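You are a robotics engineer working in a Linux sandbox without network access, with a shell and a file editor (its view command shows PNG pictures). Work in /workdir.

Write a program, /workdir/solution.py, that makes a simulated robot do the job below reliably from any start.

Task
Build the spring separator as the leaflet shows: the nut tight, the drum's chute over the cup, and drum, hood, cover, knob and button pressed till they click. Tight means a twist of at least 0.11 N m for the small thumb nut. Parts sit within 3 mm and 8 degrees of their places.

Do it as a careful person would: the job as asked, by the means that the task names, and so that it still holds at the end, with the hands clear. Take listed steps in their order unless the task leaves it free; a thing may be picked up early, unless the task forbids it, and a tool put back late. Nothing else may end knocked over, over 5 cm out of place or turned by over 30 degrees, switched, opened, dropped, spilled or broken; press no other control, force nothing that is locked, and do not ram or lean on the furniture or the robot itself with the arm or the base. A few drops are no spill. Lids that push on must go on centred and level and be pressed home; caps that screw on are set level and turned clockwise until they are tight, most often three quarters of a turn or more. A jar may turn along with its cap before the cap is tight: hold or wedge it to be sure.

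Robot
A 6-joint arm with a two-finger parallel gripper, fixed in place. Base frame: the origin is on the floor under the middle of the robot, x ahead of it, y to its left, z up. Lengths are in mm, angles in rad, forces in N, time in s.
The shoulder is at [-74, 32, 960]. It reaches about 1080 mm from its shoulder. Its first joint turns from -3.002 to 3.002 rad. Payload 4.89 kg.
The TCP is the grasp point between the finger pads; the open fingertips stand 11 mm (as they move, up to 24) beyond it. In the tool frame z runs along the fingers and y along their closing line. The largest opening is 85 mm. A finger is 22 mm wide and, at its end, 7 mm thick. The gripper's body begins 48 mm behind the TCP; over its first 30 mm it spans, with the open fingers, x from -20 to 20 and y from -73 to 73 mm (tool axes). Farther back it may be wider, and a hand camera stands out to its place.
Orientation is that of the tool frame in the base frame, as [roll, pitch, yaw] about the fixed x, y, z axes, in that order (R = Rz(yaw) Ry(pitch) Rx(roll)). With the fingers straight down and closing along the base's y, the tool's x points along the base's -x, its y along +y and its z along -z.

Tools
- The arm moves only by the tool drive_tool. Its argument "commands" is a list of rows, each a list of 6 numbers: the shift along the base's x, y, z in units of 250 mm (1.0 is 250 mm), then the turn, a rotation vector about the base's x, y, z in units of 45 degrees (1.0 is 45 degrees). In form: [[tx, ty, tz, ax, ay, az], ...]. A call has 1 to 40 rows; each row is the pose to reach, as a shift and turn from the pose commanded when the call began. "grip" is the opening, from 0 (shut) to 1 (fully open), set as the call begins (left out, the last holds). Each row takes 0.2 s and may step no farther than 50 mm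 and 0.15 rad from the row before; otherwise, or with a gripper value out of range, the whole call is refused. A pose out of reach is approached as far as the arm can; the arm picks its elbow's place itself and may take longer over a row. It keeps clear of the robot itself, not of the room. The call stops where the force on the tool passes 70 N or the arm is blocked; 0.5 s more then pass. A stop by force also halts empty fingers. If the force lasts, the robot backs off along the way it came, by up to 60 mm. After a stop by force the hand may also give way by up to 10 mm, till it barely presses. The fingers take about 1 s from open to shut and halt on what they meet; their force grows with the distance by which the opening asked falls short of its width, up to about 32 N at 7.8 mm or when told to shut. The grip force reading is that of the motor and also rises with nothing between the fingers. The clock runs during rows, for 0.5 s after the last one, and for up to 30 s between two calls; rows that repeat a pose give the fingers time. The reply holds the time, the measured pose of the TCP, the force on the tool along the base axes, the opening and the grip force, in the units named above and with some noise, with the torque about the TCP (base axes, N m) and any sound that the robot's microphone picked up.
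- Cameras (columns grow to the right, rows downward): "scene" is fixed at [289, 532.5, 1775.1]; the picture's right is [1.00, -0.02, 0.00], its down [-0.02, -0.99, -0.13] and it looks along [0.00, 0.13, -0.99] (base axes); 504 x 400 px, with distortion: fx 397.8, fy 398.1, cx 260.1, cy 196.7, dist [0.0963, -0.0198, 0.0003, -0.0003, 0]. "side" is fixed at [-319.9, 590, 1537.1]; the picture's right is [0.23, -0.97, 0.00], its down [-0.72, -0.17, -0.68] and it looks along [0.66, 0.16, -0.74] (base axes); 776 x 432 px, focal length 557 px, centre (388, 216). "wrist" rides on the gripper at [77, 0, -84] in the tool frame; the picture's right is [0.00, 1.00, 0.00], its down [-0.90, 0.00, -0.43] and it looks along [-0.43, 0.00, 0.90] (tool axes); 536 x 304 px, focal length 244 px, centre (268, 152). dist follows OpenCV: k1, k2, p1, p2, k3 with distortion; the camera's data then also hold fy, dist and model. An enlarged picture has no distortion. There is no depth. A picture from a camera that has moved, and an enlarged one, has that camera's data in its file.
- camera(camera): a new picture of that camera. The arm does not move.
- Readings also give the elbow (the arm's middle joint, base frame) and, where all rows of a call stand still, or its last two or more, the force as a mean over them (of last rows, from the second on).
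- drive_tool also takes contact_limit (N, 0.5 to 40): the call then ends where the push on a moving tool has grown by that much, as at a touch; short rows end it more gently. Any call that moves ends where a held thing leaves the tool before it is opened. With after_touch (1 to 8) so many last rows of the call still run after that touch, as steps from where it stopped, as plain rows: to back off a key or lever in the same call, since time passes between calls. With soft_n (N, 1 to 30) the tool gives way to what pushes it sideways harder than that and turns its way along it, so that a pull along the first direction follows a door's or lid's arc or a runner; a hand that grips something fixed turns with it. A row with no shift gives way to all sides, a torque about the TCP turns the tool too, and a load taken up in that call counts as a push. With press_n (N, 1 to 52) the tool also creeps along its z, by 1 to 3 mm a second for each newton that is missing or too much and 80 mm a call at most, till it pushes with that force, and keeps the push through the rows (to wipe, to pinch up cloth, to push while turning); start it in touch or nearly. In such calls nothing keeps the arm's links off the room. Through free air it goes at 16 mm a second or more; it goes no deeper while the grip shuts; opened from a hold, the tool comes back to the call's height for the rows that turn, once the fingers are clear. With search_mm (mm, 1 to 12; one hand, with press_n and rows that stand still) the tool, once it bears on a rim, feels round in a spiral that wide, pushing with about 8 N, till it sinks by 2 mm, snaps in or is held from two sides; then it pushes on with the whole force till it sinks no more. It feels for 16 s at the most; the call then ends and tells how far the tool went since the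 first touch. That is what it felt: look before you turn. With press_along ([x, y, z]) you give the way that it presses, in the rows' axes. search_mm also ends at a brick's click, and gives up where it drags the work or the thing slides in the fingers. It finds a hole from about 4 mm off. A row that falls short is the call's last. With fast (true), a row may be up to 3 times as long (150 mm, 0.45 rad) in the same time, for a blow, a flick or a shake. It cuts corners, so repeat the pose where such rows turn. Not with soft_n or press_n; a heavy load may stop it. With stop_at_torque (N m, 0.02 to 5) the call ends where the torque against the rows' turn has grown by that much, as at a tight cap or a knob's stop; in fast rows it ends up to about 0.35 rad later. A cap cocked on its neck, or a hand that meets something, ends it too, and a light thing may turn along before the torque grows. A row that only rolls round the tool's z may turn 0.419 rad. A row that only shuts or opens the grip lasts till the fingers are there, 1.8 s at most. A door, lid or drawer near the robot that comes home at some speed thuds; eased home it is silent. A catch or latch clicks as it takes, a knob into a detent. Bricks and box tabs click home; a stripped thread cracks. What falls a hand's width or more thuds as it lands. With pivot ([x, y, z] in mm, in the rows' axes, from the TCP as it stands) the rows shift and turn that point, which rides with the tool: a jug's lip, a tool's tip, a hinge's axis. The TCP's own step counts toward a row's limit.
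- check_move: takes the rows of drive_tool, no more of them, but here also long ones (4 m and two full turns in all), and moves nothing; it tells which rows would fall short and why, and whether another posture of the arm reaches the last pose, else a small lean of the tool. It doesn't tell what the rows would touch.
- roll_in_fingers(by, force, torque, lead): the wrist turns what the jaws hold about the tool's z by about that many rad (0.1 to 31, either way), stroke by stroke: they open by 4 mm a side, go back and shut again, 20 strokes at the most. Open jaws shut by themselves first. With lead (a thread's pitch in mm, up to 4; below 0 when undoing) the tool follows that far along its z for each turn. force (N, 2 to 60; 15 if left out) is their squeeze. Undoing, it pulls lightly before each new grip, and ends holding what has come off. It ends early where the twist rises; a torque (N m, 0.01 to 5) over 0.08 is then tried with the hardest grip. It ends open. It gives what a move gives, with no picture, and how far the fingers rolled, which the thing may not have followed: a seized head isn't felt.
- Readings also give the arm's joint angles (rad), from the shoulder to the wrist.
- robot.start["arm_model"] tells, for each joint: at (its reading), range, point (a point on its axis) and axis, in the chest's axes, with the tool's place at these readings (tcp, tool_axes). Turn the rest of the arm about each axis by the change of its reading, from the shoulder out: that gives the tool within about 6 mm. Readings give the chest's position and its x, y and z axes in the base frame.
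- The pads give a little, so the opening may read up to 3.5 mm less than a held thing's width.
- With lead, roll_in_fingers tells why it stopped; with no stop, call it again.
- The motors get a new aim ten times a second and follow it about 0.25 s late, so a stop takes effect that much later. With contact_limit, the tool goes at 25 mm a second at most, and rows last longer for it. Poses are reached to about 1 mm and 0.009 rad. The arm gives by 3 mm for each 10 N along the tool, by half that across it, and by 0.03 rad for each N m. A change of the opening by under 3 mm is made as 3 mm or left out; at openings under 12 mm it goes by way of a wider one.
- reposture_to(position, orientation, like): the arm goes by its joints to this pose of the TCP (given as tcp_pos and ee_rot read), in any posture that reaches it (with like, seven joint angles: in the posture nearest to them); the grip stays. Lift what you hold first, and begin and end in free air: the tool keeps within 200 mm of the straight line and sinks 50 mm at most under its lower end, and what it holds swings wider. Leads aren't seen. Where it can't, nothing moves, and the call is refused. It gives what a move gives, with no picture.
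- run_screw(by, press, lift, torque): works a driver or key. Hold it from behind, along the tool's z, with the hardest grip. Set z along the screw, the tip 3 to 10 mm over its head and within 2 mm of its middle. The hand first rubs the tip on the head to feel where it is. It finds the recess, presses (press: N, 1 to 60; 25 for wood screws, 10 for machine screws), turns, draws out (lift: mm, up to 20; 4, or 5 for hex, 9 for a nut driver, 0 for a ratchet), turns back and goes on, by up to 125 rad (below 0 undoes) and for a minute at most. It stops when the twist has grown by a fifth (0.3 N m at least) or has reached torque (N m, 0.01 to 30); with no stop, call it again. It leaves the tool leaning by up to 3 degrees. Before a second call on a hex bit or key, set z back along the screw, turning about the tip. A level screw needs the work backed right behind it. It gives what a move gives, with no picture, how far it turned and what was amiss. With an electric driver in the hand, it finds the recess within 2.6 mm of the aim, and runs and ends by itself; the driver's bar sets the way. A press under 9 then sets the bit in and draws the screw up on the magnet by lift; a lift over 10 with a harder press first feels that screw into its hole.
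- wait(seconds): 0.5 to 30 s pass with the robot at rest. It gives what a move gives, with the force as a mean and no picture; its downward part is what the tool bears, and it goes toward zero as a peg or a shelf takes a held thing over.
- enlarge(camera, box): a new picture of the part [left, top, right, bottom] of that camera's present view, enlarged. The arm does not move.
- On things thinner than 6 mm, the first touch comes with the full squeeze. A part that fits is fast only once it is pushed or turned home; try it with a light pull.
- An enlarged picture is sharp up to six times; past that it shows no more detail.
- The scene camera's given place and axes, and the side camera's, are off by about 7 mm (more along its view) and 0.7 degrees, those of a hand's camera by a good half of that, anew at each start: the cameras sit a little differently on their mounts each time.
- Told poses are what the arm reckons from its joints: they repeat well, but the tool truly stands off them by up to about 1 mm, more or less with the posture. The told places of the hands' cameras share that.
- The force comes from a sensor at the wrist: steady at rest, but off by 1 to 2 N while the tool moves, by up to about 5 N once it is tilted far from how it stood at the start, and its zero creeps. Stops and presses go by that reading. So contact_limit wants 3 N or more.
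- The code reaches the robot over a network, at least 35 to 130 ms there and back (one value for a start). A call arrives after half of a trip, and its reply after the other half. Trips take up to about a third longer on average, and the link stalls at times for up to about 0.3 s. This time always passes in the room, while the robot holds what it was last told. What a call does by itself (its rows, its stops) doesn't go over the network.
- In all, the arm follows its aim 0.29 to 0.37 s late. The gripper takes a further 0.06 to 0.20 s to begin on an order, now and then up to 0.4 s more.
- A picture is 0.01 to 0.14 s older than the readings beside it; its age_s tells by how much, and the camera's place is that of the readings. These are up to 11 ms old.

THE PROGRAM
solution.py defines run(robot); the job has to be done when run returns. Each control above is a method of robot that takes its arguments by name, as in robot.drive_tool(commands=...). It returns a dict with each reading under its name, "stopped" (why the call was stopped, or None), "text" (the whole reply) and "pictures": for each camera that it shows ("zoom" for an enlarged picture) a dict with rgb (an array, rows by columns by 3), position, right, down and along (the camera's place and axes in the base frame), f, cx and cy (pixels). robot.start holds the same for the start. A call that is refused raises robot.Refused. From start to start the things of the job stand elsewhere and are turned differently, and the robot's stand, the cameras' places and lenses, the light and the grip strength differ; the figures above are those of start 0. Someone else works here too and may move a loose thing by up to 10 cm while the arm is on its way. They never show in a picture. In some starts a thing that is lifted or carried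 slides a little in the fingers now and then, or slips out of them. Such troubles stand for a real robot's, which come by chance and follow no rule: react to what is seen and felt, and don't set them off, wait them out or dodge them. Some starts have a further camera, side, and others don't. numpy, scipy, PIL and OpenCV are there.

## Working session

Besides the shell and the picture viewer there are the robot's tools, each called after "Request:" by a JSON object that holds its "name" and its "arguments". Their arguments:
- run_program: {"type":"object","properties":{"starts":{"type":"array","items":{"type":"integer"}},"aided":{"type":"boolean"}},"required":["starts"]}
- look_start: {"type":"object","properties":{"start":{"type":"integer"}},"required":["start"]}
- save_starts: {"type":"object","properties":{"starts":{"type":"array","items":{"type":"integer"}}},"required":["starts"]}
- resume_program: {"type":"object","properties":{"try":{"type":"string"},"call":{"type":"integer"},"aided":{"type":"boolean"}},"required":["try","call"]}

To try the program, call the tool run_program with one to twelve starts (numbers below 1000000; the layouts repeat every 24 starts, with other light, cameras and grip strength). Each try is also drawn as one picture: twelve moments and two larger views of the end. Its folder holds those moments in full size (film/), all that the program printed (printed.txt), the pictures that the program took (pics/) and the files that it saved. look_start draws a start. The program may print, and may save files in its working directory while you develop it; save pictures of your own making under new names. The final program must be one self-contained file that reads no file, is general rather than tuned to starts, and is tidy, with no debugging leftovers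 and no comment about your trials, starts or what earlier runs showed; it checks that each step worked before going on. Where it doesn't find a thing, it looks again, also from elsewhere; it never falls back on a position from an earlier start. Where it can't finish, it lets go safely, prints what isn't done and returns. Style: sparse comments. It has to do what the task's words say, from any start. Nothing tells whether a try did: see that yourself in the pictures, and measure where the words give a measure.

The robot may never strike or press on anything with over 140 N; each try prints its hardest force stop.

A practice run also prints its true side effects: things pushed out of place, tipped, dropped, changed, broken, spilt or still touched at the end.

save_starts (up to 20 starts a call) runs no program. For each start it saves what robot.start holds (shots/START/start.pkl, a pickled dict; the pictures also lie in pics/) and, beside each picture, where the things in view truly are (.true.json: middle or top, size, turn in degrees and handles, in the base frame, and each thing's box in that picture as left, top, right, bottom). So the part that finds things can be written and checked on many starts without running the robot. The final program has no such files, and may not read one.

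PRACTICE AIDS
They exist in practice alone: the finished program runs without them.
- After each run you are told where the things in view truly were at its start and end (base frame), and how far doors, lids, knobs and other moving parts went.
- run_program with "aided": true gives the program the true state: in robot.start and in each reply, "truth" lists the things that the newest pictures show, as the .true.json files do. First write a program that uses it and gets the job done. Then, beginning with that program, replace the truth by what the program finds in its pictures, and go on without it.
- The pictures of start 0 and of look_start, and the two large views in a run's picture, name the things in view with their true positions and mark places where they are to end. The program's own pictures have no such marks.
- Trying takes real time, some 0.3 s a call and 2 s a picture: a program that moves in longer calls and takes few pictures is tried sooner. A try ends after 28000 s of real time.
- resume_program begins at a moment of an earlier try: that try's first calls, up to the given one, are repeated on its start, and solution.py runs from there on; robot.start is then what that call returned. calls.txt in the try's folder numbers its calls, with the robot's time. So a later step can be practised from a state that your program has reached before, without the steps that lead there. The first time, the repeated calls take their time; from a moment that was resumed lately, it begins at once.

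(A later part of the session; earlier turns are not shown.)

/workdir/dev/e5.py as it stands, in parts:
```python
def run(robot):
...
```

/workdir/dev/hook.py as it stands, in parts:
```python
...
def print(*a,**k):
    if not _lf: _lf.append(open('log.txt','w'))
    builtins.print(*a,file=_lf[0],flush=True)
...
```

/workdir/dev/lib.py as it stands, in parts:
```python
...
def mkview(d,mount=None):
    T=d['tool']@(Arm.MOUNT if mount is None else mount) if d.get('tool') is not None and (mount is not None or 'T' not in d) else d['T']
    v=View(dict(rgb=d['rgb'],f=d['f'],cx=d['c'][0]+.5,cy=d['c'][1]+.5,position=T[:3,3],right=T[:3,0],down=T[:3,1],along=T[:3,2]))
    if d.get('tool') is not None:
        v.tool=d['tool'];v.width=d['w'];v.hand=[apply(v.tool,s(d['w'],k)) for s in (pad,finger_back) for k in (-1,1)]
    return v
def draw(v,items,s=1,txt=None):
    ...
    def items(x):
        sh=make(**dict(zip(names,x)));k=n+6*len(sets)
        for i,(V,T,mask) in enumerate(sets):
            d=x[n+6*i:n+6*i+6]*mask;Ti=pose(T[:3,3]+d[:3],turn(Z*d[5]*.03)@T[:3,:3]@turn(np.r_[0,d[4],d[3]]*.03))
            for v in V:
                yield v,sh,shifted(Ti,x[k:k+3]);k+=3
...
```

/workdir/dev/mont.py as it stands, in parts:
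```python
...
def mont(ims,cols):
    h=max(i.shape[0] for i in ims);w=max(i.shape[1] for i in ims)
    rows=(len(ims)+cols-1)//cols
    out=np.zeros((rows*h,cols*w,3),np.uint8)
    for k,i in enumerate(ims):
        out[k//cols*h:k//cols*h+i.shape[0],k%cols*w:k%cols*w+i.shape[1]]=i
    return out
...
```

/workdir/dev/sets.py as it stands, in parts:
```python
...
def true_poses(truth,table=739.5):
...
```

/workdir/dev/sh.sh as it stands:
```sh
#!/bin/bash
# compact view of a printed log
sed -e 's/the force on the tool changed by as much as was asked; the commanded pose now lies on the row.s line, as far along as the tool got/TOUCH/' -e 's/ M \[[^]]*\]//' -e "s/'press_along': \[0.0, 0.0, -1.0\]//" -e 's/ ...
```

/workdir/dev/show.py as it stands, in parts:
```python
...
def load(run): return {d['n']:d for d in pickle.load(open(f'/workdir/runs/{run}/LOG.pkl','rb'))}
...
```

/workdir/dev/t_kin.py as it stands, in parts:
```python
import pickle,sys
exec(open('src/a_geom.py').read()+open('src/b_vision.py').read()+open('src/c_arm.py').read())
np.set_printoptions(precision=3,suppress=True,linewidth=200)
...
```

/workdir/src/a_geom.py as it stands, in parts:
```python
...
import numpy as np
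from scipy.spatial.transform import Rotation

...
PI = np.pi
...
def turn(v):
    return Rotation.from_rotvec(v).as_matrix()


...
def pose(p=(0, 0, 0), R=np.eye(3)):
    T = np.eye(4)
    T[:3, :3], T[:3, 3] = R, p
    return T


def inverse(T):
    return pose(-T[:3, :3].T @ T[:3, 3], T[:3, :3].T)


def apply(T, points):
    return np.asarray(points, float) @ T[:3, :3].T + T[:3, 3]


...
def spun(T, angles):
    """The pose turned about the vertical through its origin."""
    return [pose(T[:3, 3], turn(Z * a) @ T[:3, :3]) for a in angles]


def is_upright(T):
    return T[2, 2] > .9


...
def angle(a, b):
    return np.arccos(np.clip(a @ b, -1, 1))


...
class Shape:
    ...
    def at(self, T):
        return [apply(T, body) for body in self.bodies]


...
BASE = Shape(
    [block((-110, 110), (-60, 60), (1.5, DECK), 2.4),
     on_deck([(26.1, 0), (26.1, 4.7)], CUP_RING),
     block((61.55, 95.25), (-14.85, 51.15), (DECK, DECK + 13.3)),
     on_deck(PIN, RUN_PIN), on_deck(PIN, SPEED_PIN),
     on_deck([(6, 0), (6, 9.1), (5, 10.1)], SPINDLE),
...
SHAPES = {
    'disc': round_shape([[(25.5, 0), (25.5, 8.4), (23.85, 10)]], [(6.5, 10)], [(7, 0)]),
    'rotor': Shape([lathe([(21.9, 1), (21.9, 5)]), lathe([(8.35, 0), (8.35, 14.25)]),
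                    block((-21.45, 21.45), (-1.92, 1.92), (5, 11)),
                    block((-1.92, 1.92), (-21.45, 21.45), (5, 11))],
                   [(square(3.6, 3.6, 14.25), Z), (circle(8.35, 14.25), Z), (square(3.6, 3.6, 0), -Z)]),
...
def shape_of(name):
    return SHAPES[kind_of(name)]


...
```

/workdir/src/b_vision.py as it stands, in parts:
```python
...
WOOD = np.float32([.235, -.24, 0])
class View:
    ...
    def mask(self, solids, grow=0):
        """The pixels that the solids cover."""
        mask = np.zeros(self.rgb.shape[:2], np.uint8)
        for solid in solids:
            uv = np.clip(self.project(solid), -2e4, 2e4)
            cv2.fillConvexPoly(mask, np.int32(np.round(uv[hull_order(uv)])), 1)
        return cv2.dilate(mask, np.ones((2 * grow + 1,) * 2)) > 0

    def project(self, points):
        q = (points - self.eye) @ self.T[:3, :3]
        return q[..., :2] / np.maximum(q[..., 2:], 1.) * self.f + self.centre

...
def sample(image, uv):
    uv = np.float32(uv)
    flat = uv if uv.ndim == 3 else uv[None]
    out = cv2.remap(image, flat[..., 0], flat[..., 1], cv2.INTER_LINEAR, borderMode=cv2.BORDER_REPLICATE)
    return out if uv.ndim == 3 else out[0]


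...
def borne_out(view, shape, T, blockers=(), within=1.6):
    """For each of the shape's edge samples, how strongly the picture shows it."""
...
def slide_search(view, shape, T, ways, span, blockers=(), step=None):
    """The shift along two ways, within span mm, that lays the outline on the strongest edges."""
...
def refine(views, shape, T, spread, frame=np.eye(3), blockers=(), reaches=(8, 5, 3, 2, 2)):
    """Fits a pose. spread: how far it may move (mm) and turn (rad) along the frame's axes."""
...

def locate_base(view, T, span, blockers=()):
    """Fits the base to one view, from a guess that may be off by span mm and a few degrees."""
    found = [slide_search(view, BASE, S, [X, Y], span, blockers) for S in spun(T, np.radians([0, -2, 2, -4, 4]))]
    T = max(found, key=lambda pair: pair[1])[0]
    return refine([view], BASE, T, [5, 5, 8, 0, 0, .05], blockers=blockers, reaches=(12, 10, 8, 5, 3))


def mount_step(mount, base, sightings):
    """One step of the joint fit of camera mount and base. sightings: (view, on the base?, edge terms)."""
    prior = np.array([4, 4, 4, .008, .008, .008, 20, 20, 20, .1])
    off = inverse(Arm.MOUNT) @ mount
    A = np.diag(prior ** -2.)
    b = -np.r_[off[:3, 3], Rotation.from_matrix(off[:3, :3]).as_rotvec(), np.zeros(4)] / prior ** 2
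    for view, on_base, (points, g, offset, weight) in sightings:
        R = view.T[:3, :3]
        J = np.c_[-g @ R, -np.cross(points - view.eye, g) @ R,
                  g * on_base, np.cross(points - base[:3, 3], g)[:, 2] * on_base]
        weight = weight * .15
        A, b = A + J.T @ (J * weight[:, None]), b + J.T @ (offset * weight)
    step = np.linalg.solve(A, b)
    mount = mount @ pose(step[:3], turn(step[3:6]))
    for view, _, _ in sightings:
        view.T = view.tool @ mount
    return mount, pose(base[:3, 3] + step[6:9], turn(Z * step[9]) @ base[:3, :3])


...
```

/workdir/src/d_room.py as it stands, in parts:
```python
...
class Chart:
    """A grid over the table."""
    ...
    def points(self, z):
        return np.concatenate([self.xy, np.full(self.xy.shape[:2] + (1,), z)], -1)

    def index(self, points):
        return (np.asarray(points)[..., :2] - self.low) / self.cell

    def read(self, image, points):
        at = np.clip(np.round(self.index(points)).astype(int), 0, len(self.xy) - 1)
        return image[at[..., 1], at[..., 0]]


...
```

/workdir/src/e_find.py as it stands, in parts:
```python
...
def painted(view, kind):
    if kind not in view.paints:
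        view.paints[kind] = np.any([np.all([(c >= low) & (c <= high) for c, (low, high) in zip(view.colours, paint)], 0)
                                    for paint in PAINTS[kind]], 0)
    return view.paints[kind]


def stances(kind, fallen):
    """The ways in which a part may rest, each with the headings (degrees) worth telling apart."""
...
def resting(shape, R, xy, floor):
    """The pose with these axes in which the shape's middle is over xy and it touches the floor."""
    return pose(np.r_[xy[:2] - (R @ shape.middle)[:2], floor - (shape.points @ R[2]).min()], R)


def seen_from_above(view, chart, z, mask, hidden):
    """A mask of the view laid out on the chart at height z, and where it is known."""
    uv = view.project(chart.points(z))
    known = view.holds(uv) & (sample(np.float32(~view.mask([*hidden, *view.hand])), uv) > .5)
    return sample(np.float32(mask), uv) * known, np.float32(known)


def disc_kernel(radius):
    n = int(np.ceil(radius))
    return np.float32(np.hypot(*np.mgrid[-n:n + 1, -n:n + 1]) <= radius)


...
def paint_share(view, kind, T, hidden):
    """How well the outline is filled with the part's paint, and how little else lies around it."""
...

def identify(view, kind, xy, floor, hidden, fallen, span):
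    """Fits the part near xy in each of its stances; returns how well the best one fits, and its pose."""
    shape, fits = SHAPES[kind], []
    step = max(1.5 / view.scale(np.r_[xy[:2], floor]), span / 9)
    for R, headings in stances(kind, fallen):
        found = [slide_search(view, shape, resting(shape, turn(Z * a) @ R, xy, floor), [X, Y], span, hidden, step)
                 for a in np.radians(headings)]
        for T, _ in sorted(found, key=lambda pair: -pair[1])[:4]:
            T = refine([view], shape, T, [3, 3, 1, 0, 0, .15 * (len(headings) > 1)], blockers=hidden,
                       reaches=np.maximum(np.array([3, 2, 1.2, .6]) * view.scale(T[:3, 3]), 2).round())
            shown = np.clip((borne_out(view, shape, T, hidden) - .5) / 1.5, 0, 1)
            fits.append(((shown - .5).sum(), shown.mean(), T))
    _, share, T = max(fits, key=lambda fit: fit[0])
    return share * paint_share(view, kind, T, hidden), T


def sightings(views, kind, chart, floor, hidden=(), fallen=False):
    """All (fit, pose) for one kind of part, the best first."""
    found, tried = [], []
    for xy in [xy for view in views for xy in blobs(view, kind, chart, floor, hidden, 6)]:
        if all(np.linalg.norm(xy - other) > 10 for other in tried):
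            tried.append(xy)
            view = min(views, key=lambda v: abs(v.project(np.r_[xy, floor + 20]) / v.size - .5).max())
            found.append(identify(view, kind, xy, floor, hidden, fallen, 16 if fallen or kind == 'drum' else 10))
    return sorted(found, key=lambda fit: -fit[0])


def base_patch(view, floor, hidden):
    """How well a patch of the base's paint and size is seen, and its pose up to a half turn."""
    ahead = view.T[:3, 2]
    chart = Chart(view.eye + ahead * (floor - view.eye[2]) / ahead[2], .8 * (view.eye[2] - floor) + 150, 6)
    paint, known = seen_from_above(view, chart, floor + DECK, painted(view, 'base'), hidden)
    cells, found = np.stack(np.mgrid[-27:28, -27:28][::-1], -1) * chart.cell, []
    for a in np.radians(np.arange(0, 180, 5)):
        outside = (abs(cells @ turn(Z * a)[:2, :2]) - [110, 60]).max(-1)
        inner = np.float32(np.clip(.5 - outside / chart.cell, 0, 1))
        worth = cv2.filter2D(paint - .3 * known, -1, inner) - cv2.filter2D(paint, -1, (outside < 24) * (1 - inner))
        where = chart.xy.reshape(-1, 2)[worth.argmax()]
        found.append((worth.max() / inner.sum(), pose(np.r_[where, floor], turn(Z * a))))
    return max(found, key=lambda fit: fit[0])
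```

```bash
cd /workdir && grep -h "roll_" runs/014_start1/log.txt runs/014_start3/log.txt runs/014_start15/log.txt | cut -c1-700; echo; grep -h -A12 "lower ('nut" runs/014_start1/log.txt | dev/sh.sh /dev/stdin | cut -c1-260; echo; grep -h "press_home\|^confirm" runs/014_start1/log.txt runs/014_start3/log.txt | cut -c1-200; grep -h -i "left the tool" runs/*/log.txt | cut -c1-400
```

```text
  #97 roll_ t=179 0 {'by': 31.0, 'force': 15.0, 'torque': 0.16, 'lead': 1.0} [268.0, 819.0, 839.1] F [-0.1, -0.6, 0.2] M [0.09, 0.01, 0.0] w 32.4 0.2 fingers rolled: 17.802 strokes: 7
  #98 roll_ t=242 0 {'by': 31.0, 'force': 15.0, 'torque': 0.16, 'lead': 1.0} [268.1, 818.6, 836.6] F [0.1, 0.2, 0.4] M [-0.03, 0.01, -0.01] w 32.4 0.1 fingers rolled: 15.708 strokes: 6
  #99 roll_ t=278 0 {'by': 31.0, 'force': 15.0, 'torque': 0.16, 'lead': 1.0} [268.0, 819.3, 836.7] F [-0.1, -0.3, 0.6] M [0.04, 0.0, -0.02] w 32.4 0.1 fingers rolled: 4.154 strokes: 4 stopped: the twist at the wrist rose to the torque asked for
  #97 roll_ t=169 0 {'by': 31.0, 'force': 15.0, 'torque': 0.16, 'lead': 1.0} [142.9, 750.3, 838.5] F [-0.1, 0.3, 0.1] M [-0.03, -0.01, -0.02] w 32.4 0.1 fingers rolled: 17.802 strokes: 7
  #98 roll_ t=229 0 {'by': 31.0, 'force': 15.0, 'torque': 0.16, 'lead': 1.0} [142.4, 751.2, 836.1] F [0.0, -0.1, 0.0] M [0.02, -0.03, -0.02] w 32.4 0.1 fingers rolled: 15.708 strokes: 6
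  #99 roll_ t=264 0 {'by': 31.0, 'force': 15.0, 'torque': 0.16, 'lead': 1.0} [142.5, 750.9, 835.6] F [0.0, -0.1, 0.3] M [0.03, -0.01, -0.01] w 32.4 0.1 fingers rolled: 4.206 strokes: 4 stopped: the twist at the wrist rose to the torque asked for
  #97 roll_ t=170 0 {'by': 31.0, 'force': 15.0, 'torque': 0.16, 'lead': 1.0} [763.1, 62.6, 838.3] F [-0.5, 0.6, -0.3] M [-0.07, -0.07, 0.0] w 34.4 0.1 fingers rolled: 17.453 strokes: 7
  #98 roll_ t=232 0 {'by': 31.0, 'force': 15.0, 'torque': 0.16, 'lead': 1.0} [762.5, 62.6, 835.9] F [-0.3, 0.2, -0.1] M [-0.02, -0.06, -0.01] w 32.3 0.1 fingers rolled: 15.708 strokes: 6
  #99 roll_ t=268 0 {'by': 31.0, 'force': 15.0, 'torque': 0.16, 'lead': 1.0} [762.9, 62.5, 835.4] F [0.2, 0.3, -0.6] M [-0.03, 0.03, 0.01] w 32.3 0.1 fingers rolled: 4.66 strokes: 4 stopped: the twist at the wrist rose to the torque asked for

lower ('nut', True, ([0.03, 5.21])) cpu 0.1
  #97 roll_ t=179 0 {'by': 31.0, 'force': 15.0, 'torque': 0.16, 'lead': 1.0} [268.0, 819.0, 839.1] F [-0.1, -0.6, 0.2] w 32.4 0.2 fingers rolled: 17.802 strokes: 7
  #98 roll_ t=242 0 {'by': 31.0, 'force': 15.0, 'torque': 0.16, 'lead': 1.0} [268.1, 818.6, 836.6] F [0.1, 0.2, 0.4] w 32.4 0.1 fingers rolled: 15.708 strokes: 6
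  #99 roll_ t=278 0 {'by': 31.0, 'force': 15.0, 'torque': 0.16, 'lead': 1.0} [268.0, 819.3, 836.7] F [-0.1, -0.3, 0.6] w 32.4 0.1 fingers rolled: 4.154 strokes: 4 stopped: the twist at the wrist rose to the torque asked for
  #100 t=279 1 {'grip': 0.35} [268.0, 819.3, 836.8] F [-0.3, -0.3, 0.2] w 29.6 0.0
  #101 t=280 2 [267.8, 819.0, 867.1] F [-0.6, -0.6, 0.2] w 29.6 0.1
  @102 check_base base support 0.97 [329.74 805.01 743.12] yaw -8.4 tilt 0.0
  @103 check_base nut support 0.98 [268.69 818.87 809.28] yaw -148.3 tilt 0.1
confirm ('nut', True, ([-0.35, -0.1 ,  0.47])) cpu 0.2
next_move ('rear battery', 'aside', 4.8, 26, 'lean', 24, 24, 'q6', ([-0.33, -0.14]), ([149.68, 724.99])) cpu 0.2
  #104 t=283 7 {'grip': 1.0} [470.6, 877.7, 879.5] F [-1.8, -0.5, 1.8] w 85.2 0.1
  @105 inspect battery support 0.90 [477.46 900.33 741.91] yaw 166.0 tilt 0.0
next_move ('rear battery', 'aside', 4.8, 26, 'lean', 24, 24, 'q6', ([-0.33, -0.14]), ([149.68, 724.99])) cpu 0.1

confirm ('disc', True, array([ 0.09,  0.25, -0.12])) cpu 0.1
confirm ('rotor', True, array([-0.5 , -1.02,  0.84])) cpu 0.2
confirm ('nut', True, array([-0.35, -0.1 ,  0.47])) cpu 0.2
confirm ('rear battery', True, array([-0.74,  0.05,  0.54])) cpu 0.2
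confirm ('front battery', True, array([-0.19, -0.42,  0.93])) cpu 0.2
confirm ('button', True, array([-0.3 , -0.01,  0.15])) cpu 0.1
confirm ('knob', True, array([-0.12, -0.08,  0.21])) cpu 0.1
press_home ('cover', np.float64(-1.7845374523211603), 'heard: snap') cpu 0.0
confirm ('cover', True, array([-0.24, -0.11,  0.94])) cpu 0.1
confirm ('cup', True, array([ 0.42, -0.08,  1.32])) cpu 0.1
press_home ('drum', np.float64(-2.862314388140362), 'heard: snap') cpu 0.0
confirm ('drum', True, array([-0.01,  0.21,  0.27])) cpu 0.1
confirm ('ring', True, array([-0.09,  0.15,  0.14])) cpu 0.1
press_home ('hood', np.float64(-3.131934713847045), 'heard: snap') cpu 0.0
confirm ('hood', True, array([-0.49,  0.26, -0.01])) cpu 0.1
confirm ('hopper', True, array([-0.1 ,  0.22,  0.48])) cpu 0.2
confirm ('disc', True, array([-0.34,  0.1 , -0.04])) cpu 0.1
confirm ('rotor', True, array([ 0.2 , -0.54,  1.31])) cpu 0.2
confirm ('nut', True, array([-0.16, -0.03,  0.58])) cpu 0.2
confirm ('rear battery', True, array([-0.63,  0.21,  0.83])) cpu 0.2
confirm ('front battery', True, array([-0.61, -0.07,  0.89])) cpu 0.2
confirm ('button', True, array([ 0.06,  0.13, -0.02])) cpu 0.1
confirm ('knob', True, array([ 0.11,  0.19, -0.08])) cpu 0.1
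press_home ('cover', np.float64(1.6102046742535094), 'heard: snap') cpu 0.0
confirm ('cover', True, array([ 0.08, -0.03,  0.75])) cpu 0.2
confirm ('cup', True, array([0.01, 0.64, 1.15])) cpu 0.1
press_home ('drum', np.float64(0.7459091142874286), 'heard: snap') cpu 0.0
confirm ('drum', True, array([0.15, 0.02, 0.86])) cpu 0.1
confirm ('ring', True, array([-0.49,  0.51,  0.42])) cpu 0.1
press_home ('hood', np.float64(0.8710714507678858), 'heard: snap') cpu 0.0
confirm ('hood', True, array([0.09, 0.22, 0.33])) cpu 0.2
confirm ('hopper', True, array([-0.2 ,  0.55,  0.74])) cpu 0.1
  #318 drive t=573 2 {} [244.3, 748.0, 897.1] F [0.9, 0.2, 0.1] M [-0.05, 0.11, 0.01] w 49.7 0.0 stopped in row 2: the held thing left the tool; the commanded pose is now the measured one
  #270 drive t=493 2 {} [436.1, 508.5, 898.0] F [0.0, -0.3, -0.3] M [0.06, 0.03, -0.05] w 49.1 0.1 stopped in row 2: the held thing left the tool; the commanded pose is now the measured one
  #319 drive t=548 2 {'press_n': 2, 'press_along': [0.0, 0.0, -1.0]} [437.9, 508.5, 899.3] F [0.3, 0.1, 0.1] M [-0.02, 0.06, 0.01] w 36.7 0.1 stopped in row 2: the held thing left the tool; the commanded pose is now the measured one
  #310 drive t=570 2 {} [225.7, 784.8, 896.7] F [0.5, -0.4, -0.8] M [0.04, 0.07, -0.03] w 49.6 0.1 stopped in row 2: the held thing left the tool; the commanded pose is now the measured one
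  #359 drive t=630 2 {'press_n': 2, 'press_along': [0.0, 0.0, -1.0]} [225.7, 784.7, 899.2] F [-0.4, -0.4, 0.0] M [0.04, -0.06, -0.02] w 36.4 0.0 stopped in row 2: the held thing left the tool; the commanded pose is now the measured one
  #333 drive t=571 2 {} [144.0, 750.6, 897.6] F [-0.2, 0.4, -0.1] M [-0.04, -0.05, -0.01] w 49.7 0.0 stopped in row 2: the held thing left the tool; the commanded pose is now the measured one
  #383 drive t=627 2 {} [143.2, 750.9, 921.9] F [-0.4, 0.0, -0.5] M [0.02, -0.06, -0.02] w 36.0 0.0 stopped in row 2: the held thing left the tool; the commanded pose is now the measured one
  #351 drive t=591 2 {} [136.8, 696.7, 907.6] F [0.0, -0.5, -0.8] M [0.07, -0.01, 0.0] w 36.5 0.0 stopped in row 1: the held thing left the tool; the commanded pose is now the measured one
  #296 drive t=509 2 {'press_n': 2, 'press_along': [0.0, 0.0, -1.0]} [71.1, 686.1, 875.1] F [1.5, 2.2, 5.4] M [-0.04, -0.07, 0.0] w 49.9 1.6 stopped in row 2: the held thing left the tool; the commanded pose is now the measured one
  #346 drive t=561 2 {'press_n': 2, 'press_along': [0.0, 0.0, -1.0]} [71.1, 684.6, 899.6] F [0.0, -0.5, 0.5] M [0.06, 0.01, 0.01] w 36.0 0.1 stopped in row 2: the held thing left the tool; the commanded pose is now the measured one
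  #328 drive t=592 2 {} [268.8, 818.2, 900.9] F [-0.1, -0.3, 0.3] M [0.03, 0.0, -0.03] w 49.6 0.1 stopped in row 2: the held thing left the tool; the commanded pose is now the measured one
  #378 drive t=652 2 {} [269.3, 818.7, 924.8] F [-0.1, -0.2, -0.2] M [0.03, -0.01, -0.04] w 36.8 0.0 stopped in row 2: the held thing left the tool; the commanded pose is now the measured one
  #56 drive t=66 17 {} [674.7, 305.7, 819.5] F [-0.7, -0.1, 0.2] M [0.01, -0.08, -0.02] w 7.5 0.4 stopped in row 4: the held thing left the tool; the commanded pose is now the measured one
  #255 drive t=470 2 {} [348.1, 724.2, 882.4] F [0.0, -0.1, 0.3] M [0.02, -0.01, -0.03] w 13.9 0.1 stopped in row 2: the held thing left the tool; the commanded pose is now the measured one
  #321 drive t=567 2 {} [207.3, 727.8, 897.6] F [0.6, 0.4, 0.2] M [-0.04, 0.08, -0.03] w 49.3 0.1 stopped in row 2: the held thing left the tool; the commanded pose is now the measured one
  #270 drive t=466 2 {} [383.3, 712.9, 881.8] F [-0.4, -0.3, -0.9] M [0.04, -0.02, -0.01] w 14.0 0.0 stopped in row 2: the held thing left the tool; the commanded pose is now the measured one
  #334 drive t=558 2 {} [242.3, 700.2, 897.6] F [0.2, 0.3, -0.4] M [-0.04, 0.06, -0.01] w 49.6 0.0 stopped in row 2: the held thing left the tool; the commanded pose is now the measured one
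  #383 drive t=616 2 {'press_n': 2, 'press_along': [0.0, 0.0, -1.0]} [243.3, 699.6, 899.6] F [0.5, 0.2, 0.1] M [-0.03, 0.09, 0.0] w 36.1 0.1 stopped in row 2: the held thing left the tool; the commanded pose is now the measured one
  #352 drive t=587 2 {'press_n': 2, 'press_along': [0.0, 0.0, -1.0]} [763.2, 62.0, 899.9] F [-0.3, 0.1, 0.1] M [0.02, -0.08, -0.01] w 34.9 0.0 stopped in row 2: the held thing left the tool; the commanded pose is now the measured one
  #299 drive t=514 2 {} [592.8, 393.0, 898.1] F [0.1, 0.4, -0.3] M [-0.08, 0.02, 0.0] w 50.0 0.1 stopped in row 2: the held thing left the tool; the commanded pose is now the measured one
  #327 drive t=563 2 {} [142.5, 750.3, 897.5] F [0.7, -0.1, -0.8] M [0.01, 0.09, -0.04] w 49.6 0.0 stopped in row 2: the held thing left the tool; the commanded pose is now the measured one
  #377 drive t=618 2 {} [141.7, 750.4, 921.7] F [0.2, 0.3, -0.6] M [-0.05, 0.02, -0.03] w 36.0 0.0 stopped in row 2: the held thing left the tool; the commanded pose is now the measured one
```

```bash
cd /workdir && cat > dev/t_wood.py <<'E'
exec(open('/workdir/dev/sets.py').read().split("\nif __name")[0])
S=pickle.load(open('/workdir/dev/sets.pkl','rb'))
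ims=[]
for k in list(S)[::4]:
    for d in S[k]['wrist'][:2]:
        ims.append(d['rgb'][:,:,::-1].copy())
cv2.imwrite('pics/v.png',mont(ims,4))
E
python dev/t_wood.py
```

```text
(no output)
```

View /workdir/pics/v.png

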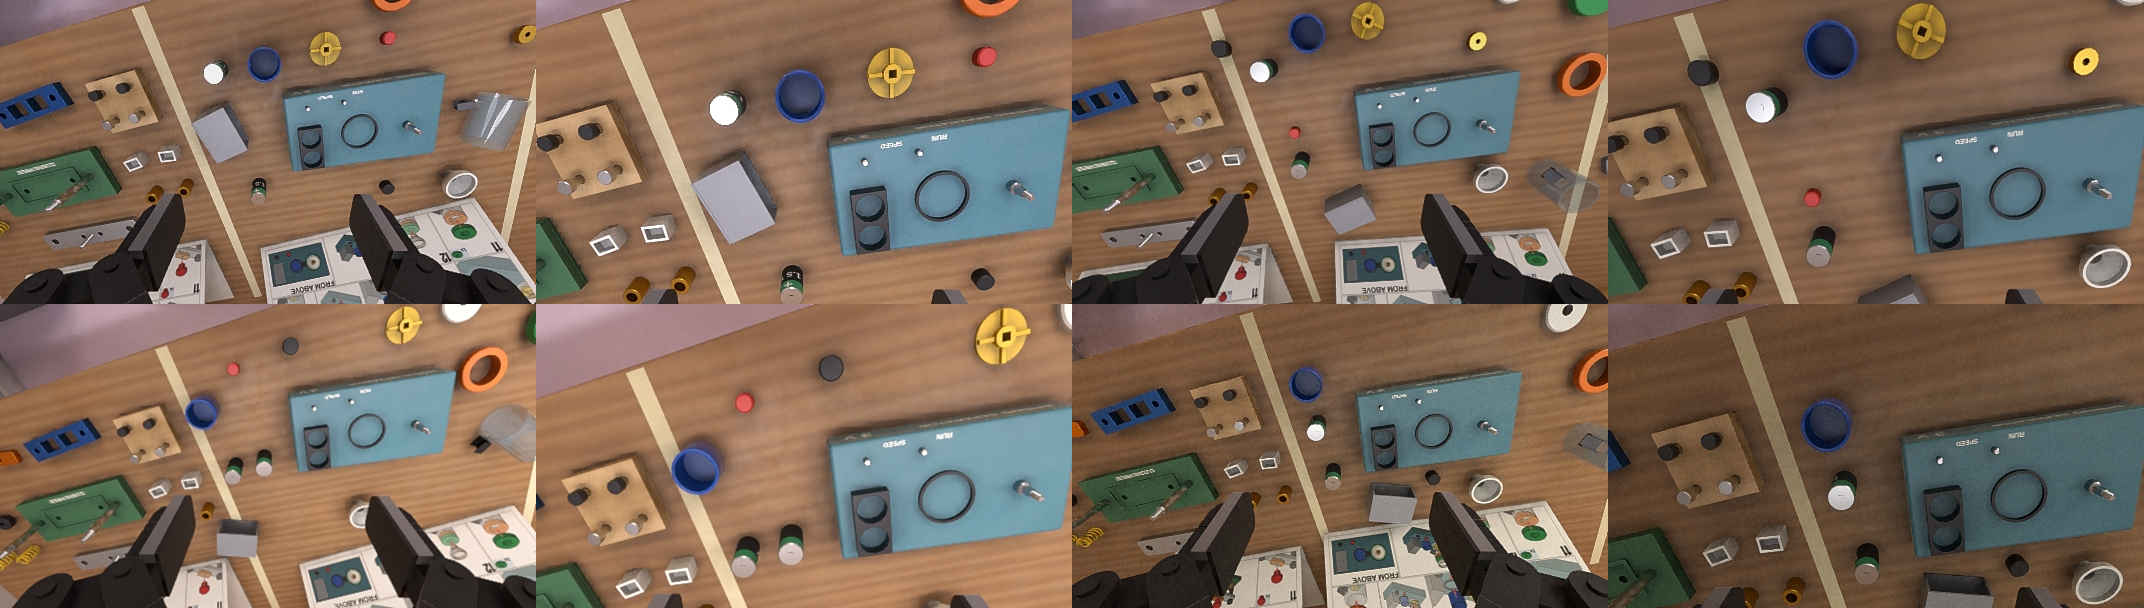

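```bash
cd /workdir && python - <<'E'
import re
p='src/b_vision.py';s=open(p).read()
old=s[s.index("def locate_base("):s.index("def mount_step(")]
new='''def locate_base(view, T, span, hidden=(), lift=15):
    """Fits the base to one view, from a guess that may be off by span mm, lift mm in height and a few degrees."""
    found = [slide_search(view, BASE, S, [X, Y], span, hidden) for S in spun(T, np.radians([0, -2, 2, -4, 4]))]
    T = max(found, key=lambda pair: pair[1])[0]
    return refine([view], BASE, T, [8, 8, lift, 0, 0, .05], blockers=hidden, reaches=(12, 10, 8, 5, 3))


'''
s=s.replace(old,new);open(p,'w').write(s)

p='src/e_find.py';s=open(p).read()
s+='''

def spot_base(view, floors, lift=0):
    """The base's pose anywhere in the view, or None."""
    worth, T = max((base_patch(view, floor) for floor in floors), key=lambda fit: fit[0])
    if worth < .2:
        return None
    fits = [locate_base(view, S, 12, lift=lift) for S in spun(T, [0, PI])]
    return max(fits, key=lambda S: np.minimum(borne_out(view, BASE, S, within=1), 4).mean())


def share_out(found, middle):
    """Gives each name its own place among its sightings, so that they fit best together."""
    places, offers = [], {}
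    for row, (name, fits) in enumerate(found.items()):
        for fit, T in fits:
            xy = apply(T, shape_of(name).middle)[:2]
            column = next((i for i, other in enumerate(places) if np.linalg.norm(xy - other) < 20), len(places))
            places += [xy] * (column == len(places))
            worth = fit - max(np.linalg.norm(xy - middle[:2]) - 250, 0) / 400
            if worth > offers.get((row, column), [.25])[0]:
                offers[row, column] = worth, name, T
    table = np.zeros((len(found), len(places)))
    for cell, (worth, _, _) in offers.items():
        table[cell] = worth
    return dict(offers[cell][1:] for cell in zip(*linear_sum_assignment(table, maximize=True)) if cell in offers)


def bare(view):
    """Where the table's wood, or the tape on it, is seen."""
    u, v, light = np.moveaxis(view.tint - WOOD, -1, 0)
    wood = (abs(u) < .11) & (abs(v) < .13) & (light > -.7) & (light < .4)
    return wood | ((u > -.24) & (u < 0) & (abs(v + .02) < .12) & (light > .1))


def distance_to(mask):
    return cv2.distanceTransform(np.uint8(~mask), cv2.DIST_L2, 5)


def map_table(views, chart, floor, known, unseen):
    """Distances (mm) to the nearest foreign thing, and to the foot of the nearest leaflet (below 0 behind it)."""
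    free = seen = np.zeros(chart.xy.shape[:2])
    for view in views:
        part, where = seen_from_above(view, chart, floor, bare(view) | view.mask(known, 4), unseen)
        free, seen = free + part, seen + where
    free = free > .5 * np.maximum(seen, .1)
    taken = cv2.morphologyEx(np.uint8(~free), cv2.MORPH_OPEN, np.ones((3, 3))) > 0
    top = np.zeros(taken.shape, np.uint8)
    cv2.fillConvexPoly(top, cv2.convexHull(cv2.findNonZero(np.uint8(distance_to(taken) * chart.cell > 20))), 1)
    filled = cv2.morphologyEx(np.uint8(taken & (seen > 0)), cv2.MORPH_CLOSE, np.ones((3, 3)))
    tall = cv2.morphologyEx(filled, cv2.MORPH_OPEN, np.ones((round(60 / chart.cell) | 1,) * 2))
    count, labels = cv2.connectedComponents(tall)
    tall = np.isin(labels, [i for i in range(1, count) if top[labels == i].sum() * chart.cell ** 2 > 12000])
    return distance_to(taken) * chart.cell, (distance_to(tall) - distance_to(~tall)) * chart.cell
'''
s=s.replace("def base_patch(view, floor, hidden):","def base_patch(view, floor):").replace("painted(view, 'base'), hidden)\n    cells","painted(view, 'base'), ())\n    cells")
open(p,'w').write(s)
p='src/a_geom.py';s=open(p).read()
s=s.replace("from scipy.spatial.transform","from scipy.optimize import linear_sum_assignment\nfrom scipy.spatial.transform");open(p,'w').write(s)
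E
cat > dev/t_map.py <<'E'
exec(open('/workdir/dev/sets.py').read().split("\nif __name")[0])
S=pickle.load(open('/workdir/dev/sets.pkl','rb'))
ims=[]
for k in list(S)[int(sys.argv[1])::2]:
    s=S[k];base,parts=true_poses(s['scene'][0]['truth'])
    V=[mkview(d) for d in s['scene'][1:]]
    B=locate_base(V[4],base,30);C=base@inverse(B)
    for v in V: v.T=C@v.T
    ch=Chart(base[:3,3],450,2.5)
    known=BASE.at(base)+[b for n,T in parts for b in SHAPES[n].at(T)]
    cl,tall=map_table(V,ch,739.5,known,())
    pts=ch.points(740.);im=np.zeros(pts.shape,np.uint8);best=np.full(pts.shape[:2],-1e9)
    for v in V:
        uv=v.project(pts);m=np.minimum(uv,v.size-uv).min(-1);sel=(m>0)&(m>best);best[sel]=m[sel];im[sel]=sample(v.rgb,uv)[sel]
    im[cl==0]=im[cl==0]//2+np.uint8([120,0,0]);im[tall<0]=im[tall<0]//2+np.uint8([0,0,120])
    ims.append(cv2.resize(im[::-1,:,::-1].copy(),(480,480)));print(k,C[:3,3].round(0),(B[:3,3]-base[:3,3]).round(1))
cv2.imwrite('pics/v.png',mont(ims,4))
E
python dev/t_map.py 0
```

```text
013_start10 [24. -5.  7.] [-17.9   2.8  -7.4]
013_start2 [ 3.  7. -6.] [-4.9 -5.   5.6]
013_start8 [ 18.  -1. -11.] [-10.   -1.2  11.5]
014_start1 [ 28. -13.   4.] [-14.9   7.8  -4.1]
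014_start13 [ 11. -16.  -3.] [-1.3 12.8  3.2]
014_start15 [-13. -10.  -8.] [13.2  9.9  8.1]
014_start17 [-7.  1. -4.] [5.9 1.  3.8]
014_start6 [ 3.  3. -6.] [ 0.4 -7.3  6.4]
```

View /workdir/pics/v.png

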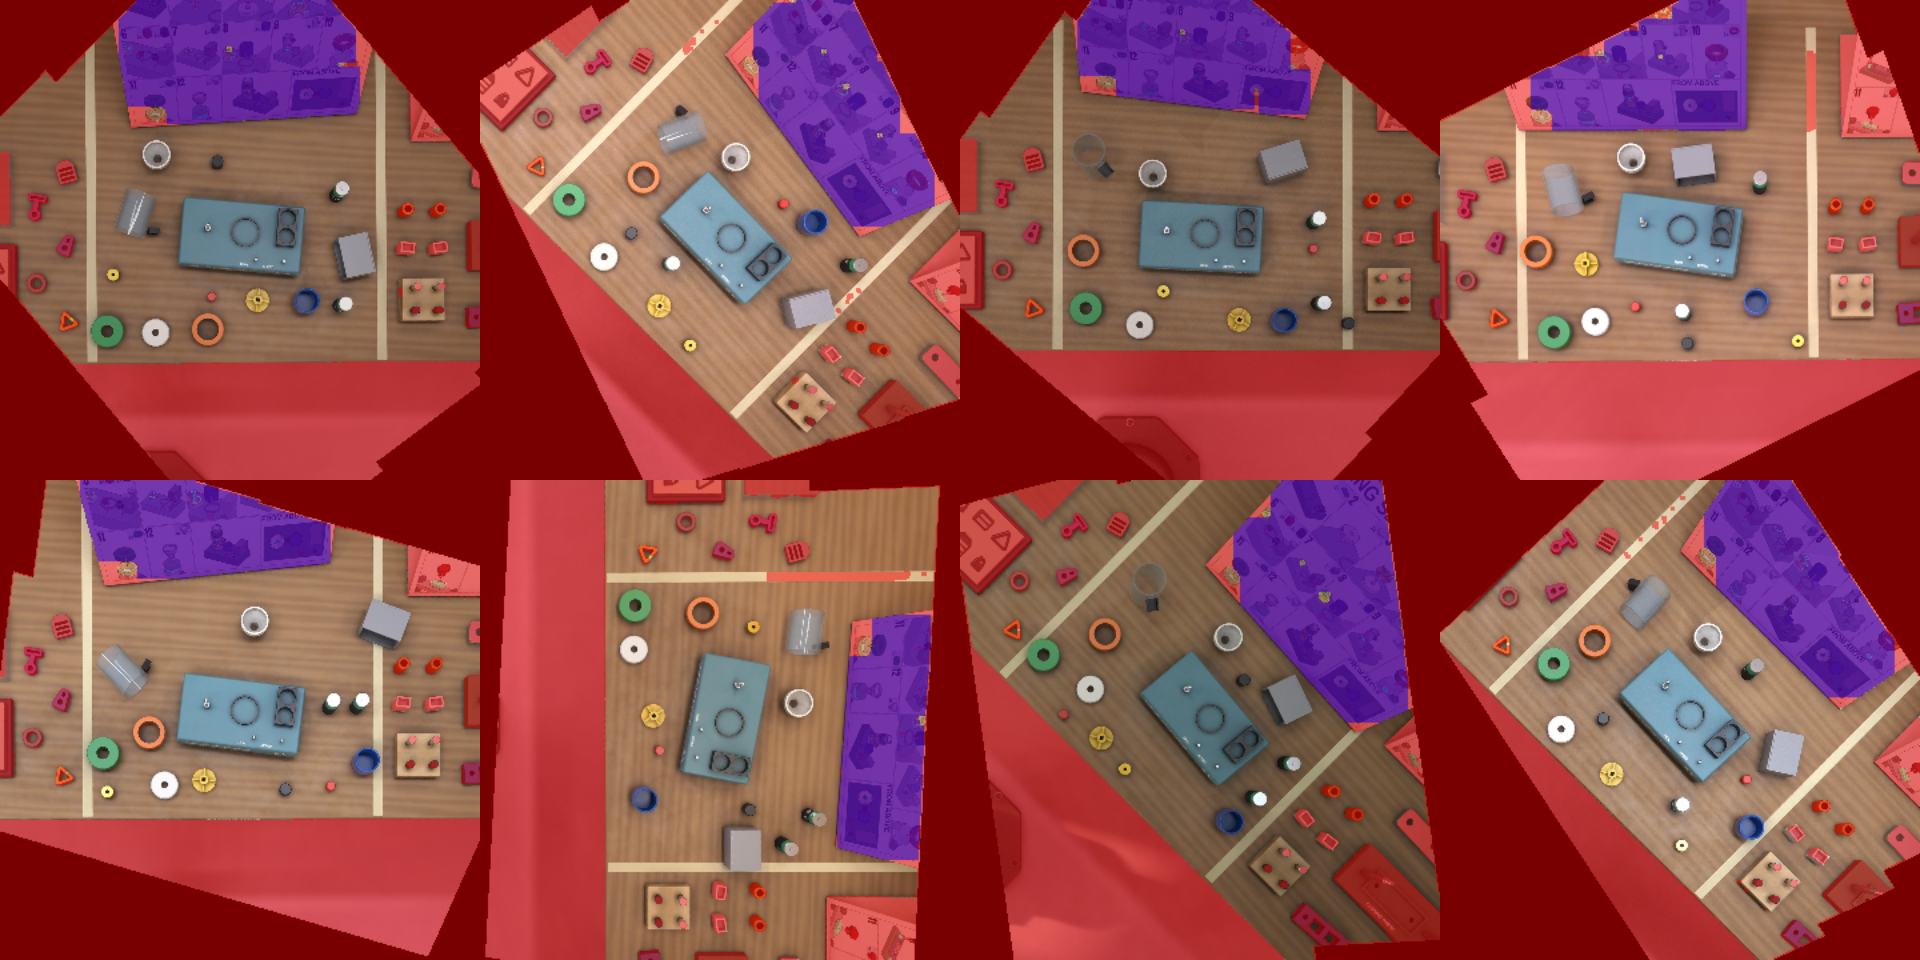

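```bash
cd /workdir && python - <<'E'
p='src/e_find.py';s=open(p).read()
old=s[s.index("def bare(view):"):]
new='''def bare(view):
    """Where the table's wood, or the tape on it, is seen."""
    u, v, light = np.moveaxis(view.tint - WOOD, -1, 0)
    wood = (abs(u) < .11) & (abs(v) < .13) & (light > -.7) & (light < .4)
    return wood | ((u > -.26) & (u < 0) & (abs(v) < .14) & (light > .1))


def map_table(views, chart, floor, known, unseen):
    """Distances (mm) to the nearest foreign thing, and to the foot of the nearest leaflet (below 0 behind it)."""
    def distance(mask):
        return cv2.distanceTransform(np.uint8(~mask), cv2.DIST_L2, 5).clip(0, 999) * chart.cell

    def morph(mask, how, radius):
        return cv2.morphologyEx(np.uint8(mask), how, np.uint8(disc_kernel(radius / chart.cell))) > 0
    free, seen = np.sum([seen_from_above(view, chart, floor, bare(view) | view.mask(known, 4), unseen)
                         for view in views], 0)
    taken = morph(free <= .5 * seen, cv2.MORPH_OPEN, 3.6)
    top = np.zeros(taken.shape, np.uint8)
    inner = np.argwhere(distance(taken) > 20)[:, ::-1]
    if len(inner):
        cv2.fillConvexPoly(top, cv2.convexHull(np.int32(inner)), 1)
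    big = morph(morph(taken & (seen > 0), cv2.MORPH_CLOSE, 8), cv2.MORPH_OPEN, 16)
    count, labels = cv2.connectedComponents(np.uint8(big))
    area, on_top = (np.bincount(labels.ravel(), share.ravel(), count) * chart.cell ** 2 for share in (big, big * top))
    tall = ((area > 8000) & (on_top > 1000))[labels]
    return distance(taken), distance(tall) - distance(~tall)
'''
s=s.replace(old,new)
old=s[s.index("def identify("):s.index("def sightings(")]
new='''def best_fit(view, kind, poses, hidden):
    """The pose that the edges speak for most, and before it how well the part is seen there."""
    shown = [np.clip((borne_out(view, SHAPES[kind], T, hidden) - .5) / 1.5, 0, 1) for T in poses]
    best = np.argmax([(edges - .5).sum() for edges in shown])
    return shown[best].mean() * paint_share(view, kind, poses[best], hidden), poses[best]


def identify(view, kind, xy, floor, hidden, fallen, span):
    """Fits the part near xy in each of its stances; returns how well the best one fits, and its pose."""
    shape, fits, scale = SHAPES[kind], [], view.scale(np.r_[xy[:2], floor])
    reaches = np.maximum(np.array([3, 2, 1.2, .6]) * scale, 2).round()
    for R, headings in stances(kind, fallen):
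        found = [slide_search(view, shape, resting(shape, turn(Z * a) @ R, xy, floor), [X, Y], span, hidden,
                              max(1.5 / scale, span / 9)) for a in np.radians(headings)]
        fits += [refine([view], shape, T, [3, 3, 1, 0, 0, .15 * (len(headings) > 1)], blockers=hidden, reaches=reaches)
                 for T, _ in sorted(found, key=lambda pair: -pair[1])[:4]]
    return best_fit(view, kind, fits, hidden)


'''
s=s.replace(old,new)
open(p,'w').write(s)
E
python dev/t_map.py 1
cat > dev/t_insp.py <<'E'
exec(open('/workdir/dev/sets.py').read().split("\nif __name")[0])
import time
from multiprocessing import Pool
def one(run):
    cv2.setNumThreads(1)
    L=pickle.load(open(run+'/LOG.pkl','rb'));out=run.split('/')[-1]+' '
    for d in L:
        if d['who'][-1]!='inspect' or d['who'][-2]!='approach' or not d['fits']: continue
        kind,T,hid,s=d['fits'][-1];v=mkview(d);sh=SHAPES[kind];t0=time.time()
        floor=apply(T,sh.points)[:,2].min();xy=apply(T,sh.middle)[:2]+[5,-4]
        sc,S=identify(v,kind,xy,floor,hid,FALLEN,16)
        e=np.linalg.norm(apply(S,sh.middle)-apply(T,sh.middle));a=np.degrees(angle(S[:3,2],T[:3,2]))
        if s<.6 or sc<.7 or e>1 or a>3: out+='; @%d %s%s old %.2f new %.2f'%(d['n'],kind,'' if is_upright(T) else '(l)',s,sc)+(' e%.1f'%e if e>1 else '')+(' A%.0f'%a if a>3 else '')
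    return out
FALLEN=int(sys.argv[1])
with Pool(2) as p:
    for o in p.imap(one,sorted(r for g in sys.argv[2:] for r in glob.glob('/workdir/runs/'+g))): print(o)
E
time python dev/t_insp.py 0 '014_*' '013_*'
```

```text
013_start11 [-19.  -4. -12.] [13.3  7.2 12.2]
013_start4 [ 4. -1.  6.] [-5.   1.6 -5.9]
013_start9 [18.  1.  3.] [-15.7  -1.5  -2.9]
014_start12 [  8.  -1. -11.] [-9.2  2.9 11. ]
014_start14 [ 2. 14.  6.] [ -7.  -11.5  -6.1]
014_start16 [-5. 19. 18.] [ 12.8 -11.  -17.6]
014_start3 [-10. -12.  10.] [ 10.4  11.7 -10.1]
014_start7 [-19.  -2.  -8.] [15.3  3.   8.2]
013_start1 
013_start10 ; @271 drum(l) old 0.91 new 0.46 e1.1 A4
013_start11 
013_start12 
013_start13 
013_start2 
013_start3 
013_start4 ; @259 cup old 0.80 new 0.99 e1.0; @280 drum(l) old 0.77 new 0.50
013_start6 
013_start7 
013_start8 ; @133 battery old 0.92 new 0.49
013_start9 ; @28 disc old 0.97 new 0.91 e1.8; @126 battery old 0.83 new 0.85 e1.0; @193 cover(l) old 0.73 new 0.60 e1.4; @236 cup old 0.83 new 0.99 e1.3; @257 drum(l) old 0.61 new 0.66
014_start1 ; @268 cup old 1.00 new 1.00 e1.2
014_start12 ; @49 rotor old 0.96 new 0.97 e1.6; @60 rotor old 0.97 new 0.96 e1.5
014_start13 ; @58 rotor old 1.00 new 0.99 e1.6; @259 cup old 1.00 new 1.00 e1.4; @280 drum(l) old 0.69 new 0.45 e1.6 A4
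014_start14 ; @58 rotor old 0.97 new 0.96 e1.5; @208 knob old 0.81 new 0.60; @274 cup old 0.99 new 0.99 e1.1; @295 drum(l) old 0.90 new 0.20
014_start15 ; @49 rotor old 0.98 new 0.99 e1.7; @241 cup old 1.00 new 1.00 e1.3; @262 drum(l) old 0.86 new 0.68
014_start16 ; @49 rotor old 0.93 new 0.91 e1.7; @170 knob old 0.71 new 0.65; @207 cover(l) old 0.86 new 0.46; @250 cup old 0.99 new 0.99 e1.5
014_start17 ; @49 rotor old 1.00 new 0.99 e1.5; @193 cover(l) old 0.36 new 0.03 e17.8 A89; @196 cover(l) old 0.98 new 0.50 e22.5 A90; @210 cover(l) old 0.81 new 0.50 e21.7 A90; @253 cup old 0.99 new 0.99 e1.2
014_start3 ; @49 rotor old 0.89 new 0.89 e1.7; @194 cover(l) old 0.99 new 0.55 e20.8 A90; @209 cover(l) old 0.98 new 0.52; @252 cup old 0.99 new 0.99 e1.4; @273 drum(l) old 0.67 new 0.58; @287 drum(l) old 0.70 new 0.63; @301 drum old 0.93 new 0.51
014_start6 ; @49 rotor old 0.93 new 0.92 e1.5; @207 cover(l) old 1.00 new 0.65
014_start7 
real	0m16.137s
user	0m30.257s
sys	0m0.942s
```

View /workdir/pics/v.png

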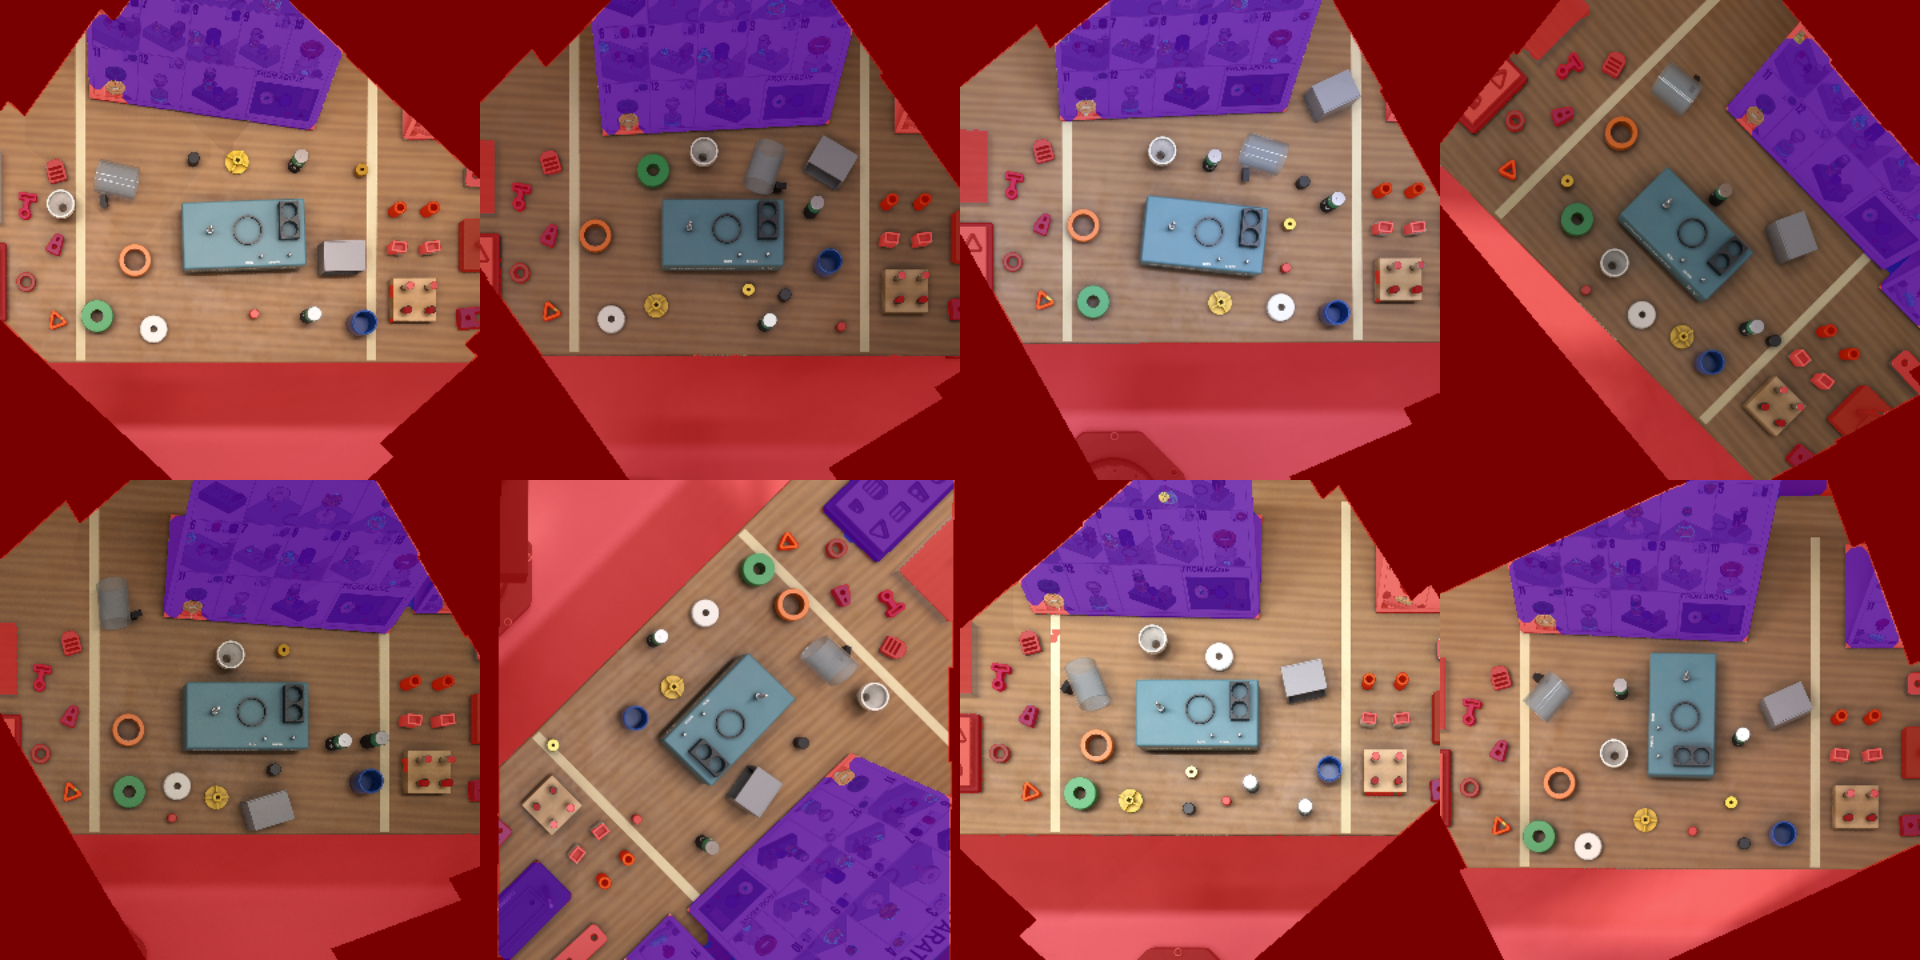

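```bash
cd /workdir && cat > dev/t_insp2.py <<'E'
exec(open('/workdir/dev/sets.py').read().split("\nif __name")[0])
ims=[]
for w in sys.argv[1:]:
    run,n=w.split(':');d={d['n']:d for d in pickle.load(open(f'/workdir/runs/{run}/LOG.pkl','rb'))}[int(n)]
    kind,T,hid,s=d['fits'][-1];v=mkview(d);sh=SHAPES[kind]
    floor=apply(T,sh.points)[:,2].min();xy=apply(T,sh.middle)[:2]+[5,-4]
    sc,S=identify(v,kind,xy,floor,hid,0,16)
    ev=lambda P:(np.clip((borne_out(v,sh,P,hid)-.5)/1.5,0,1)-.5).sum()
    ims.append(draw(v,[(sh,T,hid)],1,'%s old ev %.0f paint %.2f'%(w,ev(T),paint_share(v,kind,T,hid))))
    im=draw(v,[(sh,S,hid)],1,'new %.2f ev %.0f'%(sc,ev(S)));m=painted(v,kind);im[...,0][m]=np.minimum(im[...,0][m].astype(int)+70,255);ims.append(im)
cv2.imwrite('pics/v.png',mont(ims,4))
E
python dev/t_insp2.py 014_start17:196 014_start17:210 014_start3:194 014_start3:209 014_start16:207 014_start14:295 013_start8:133 013_start10:271
```

```text
(no output)
```

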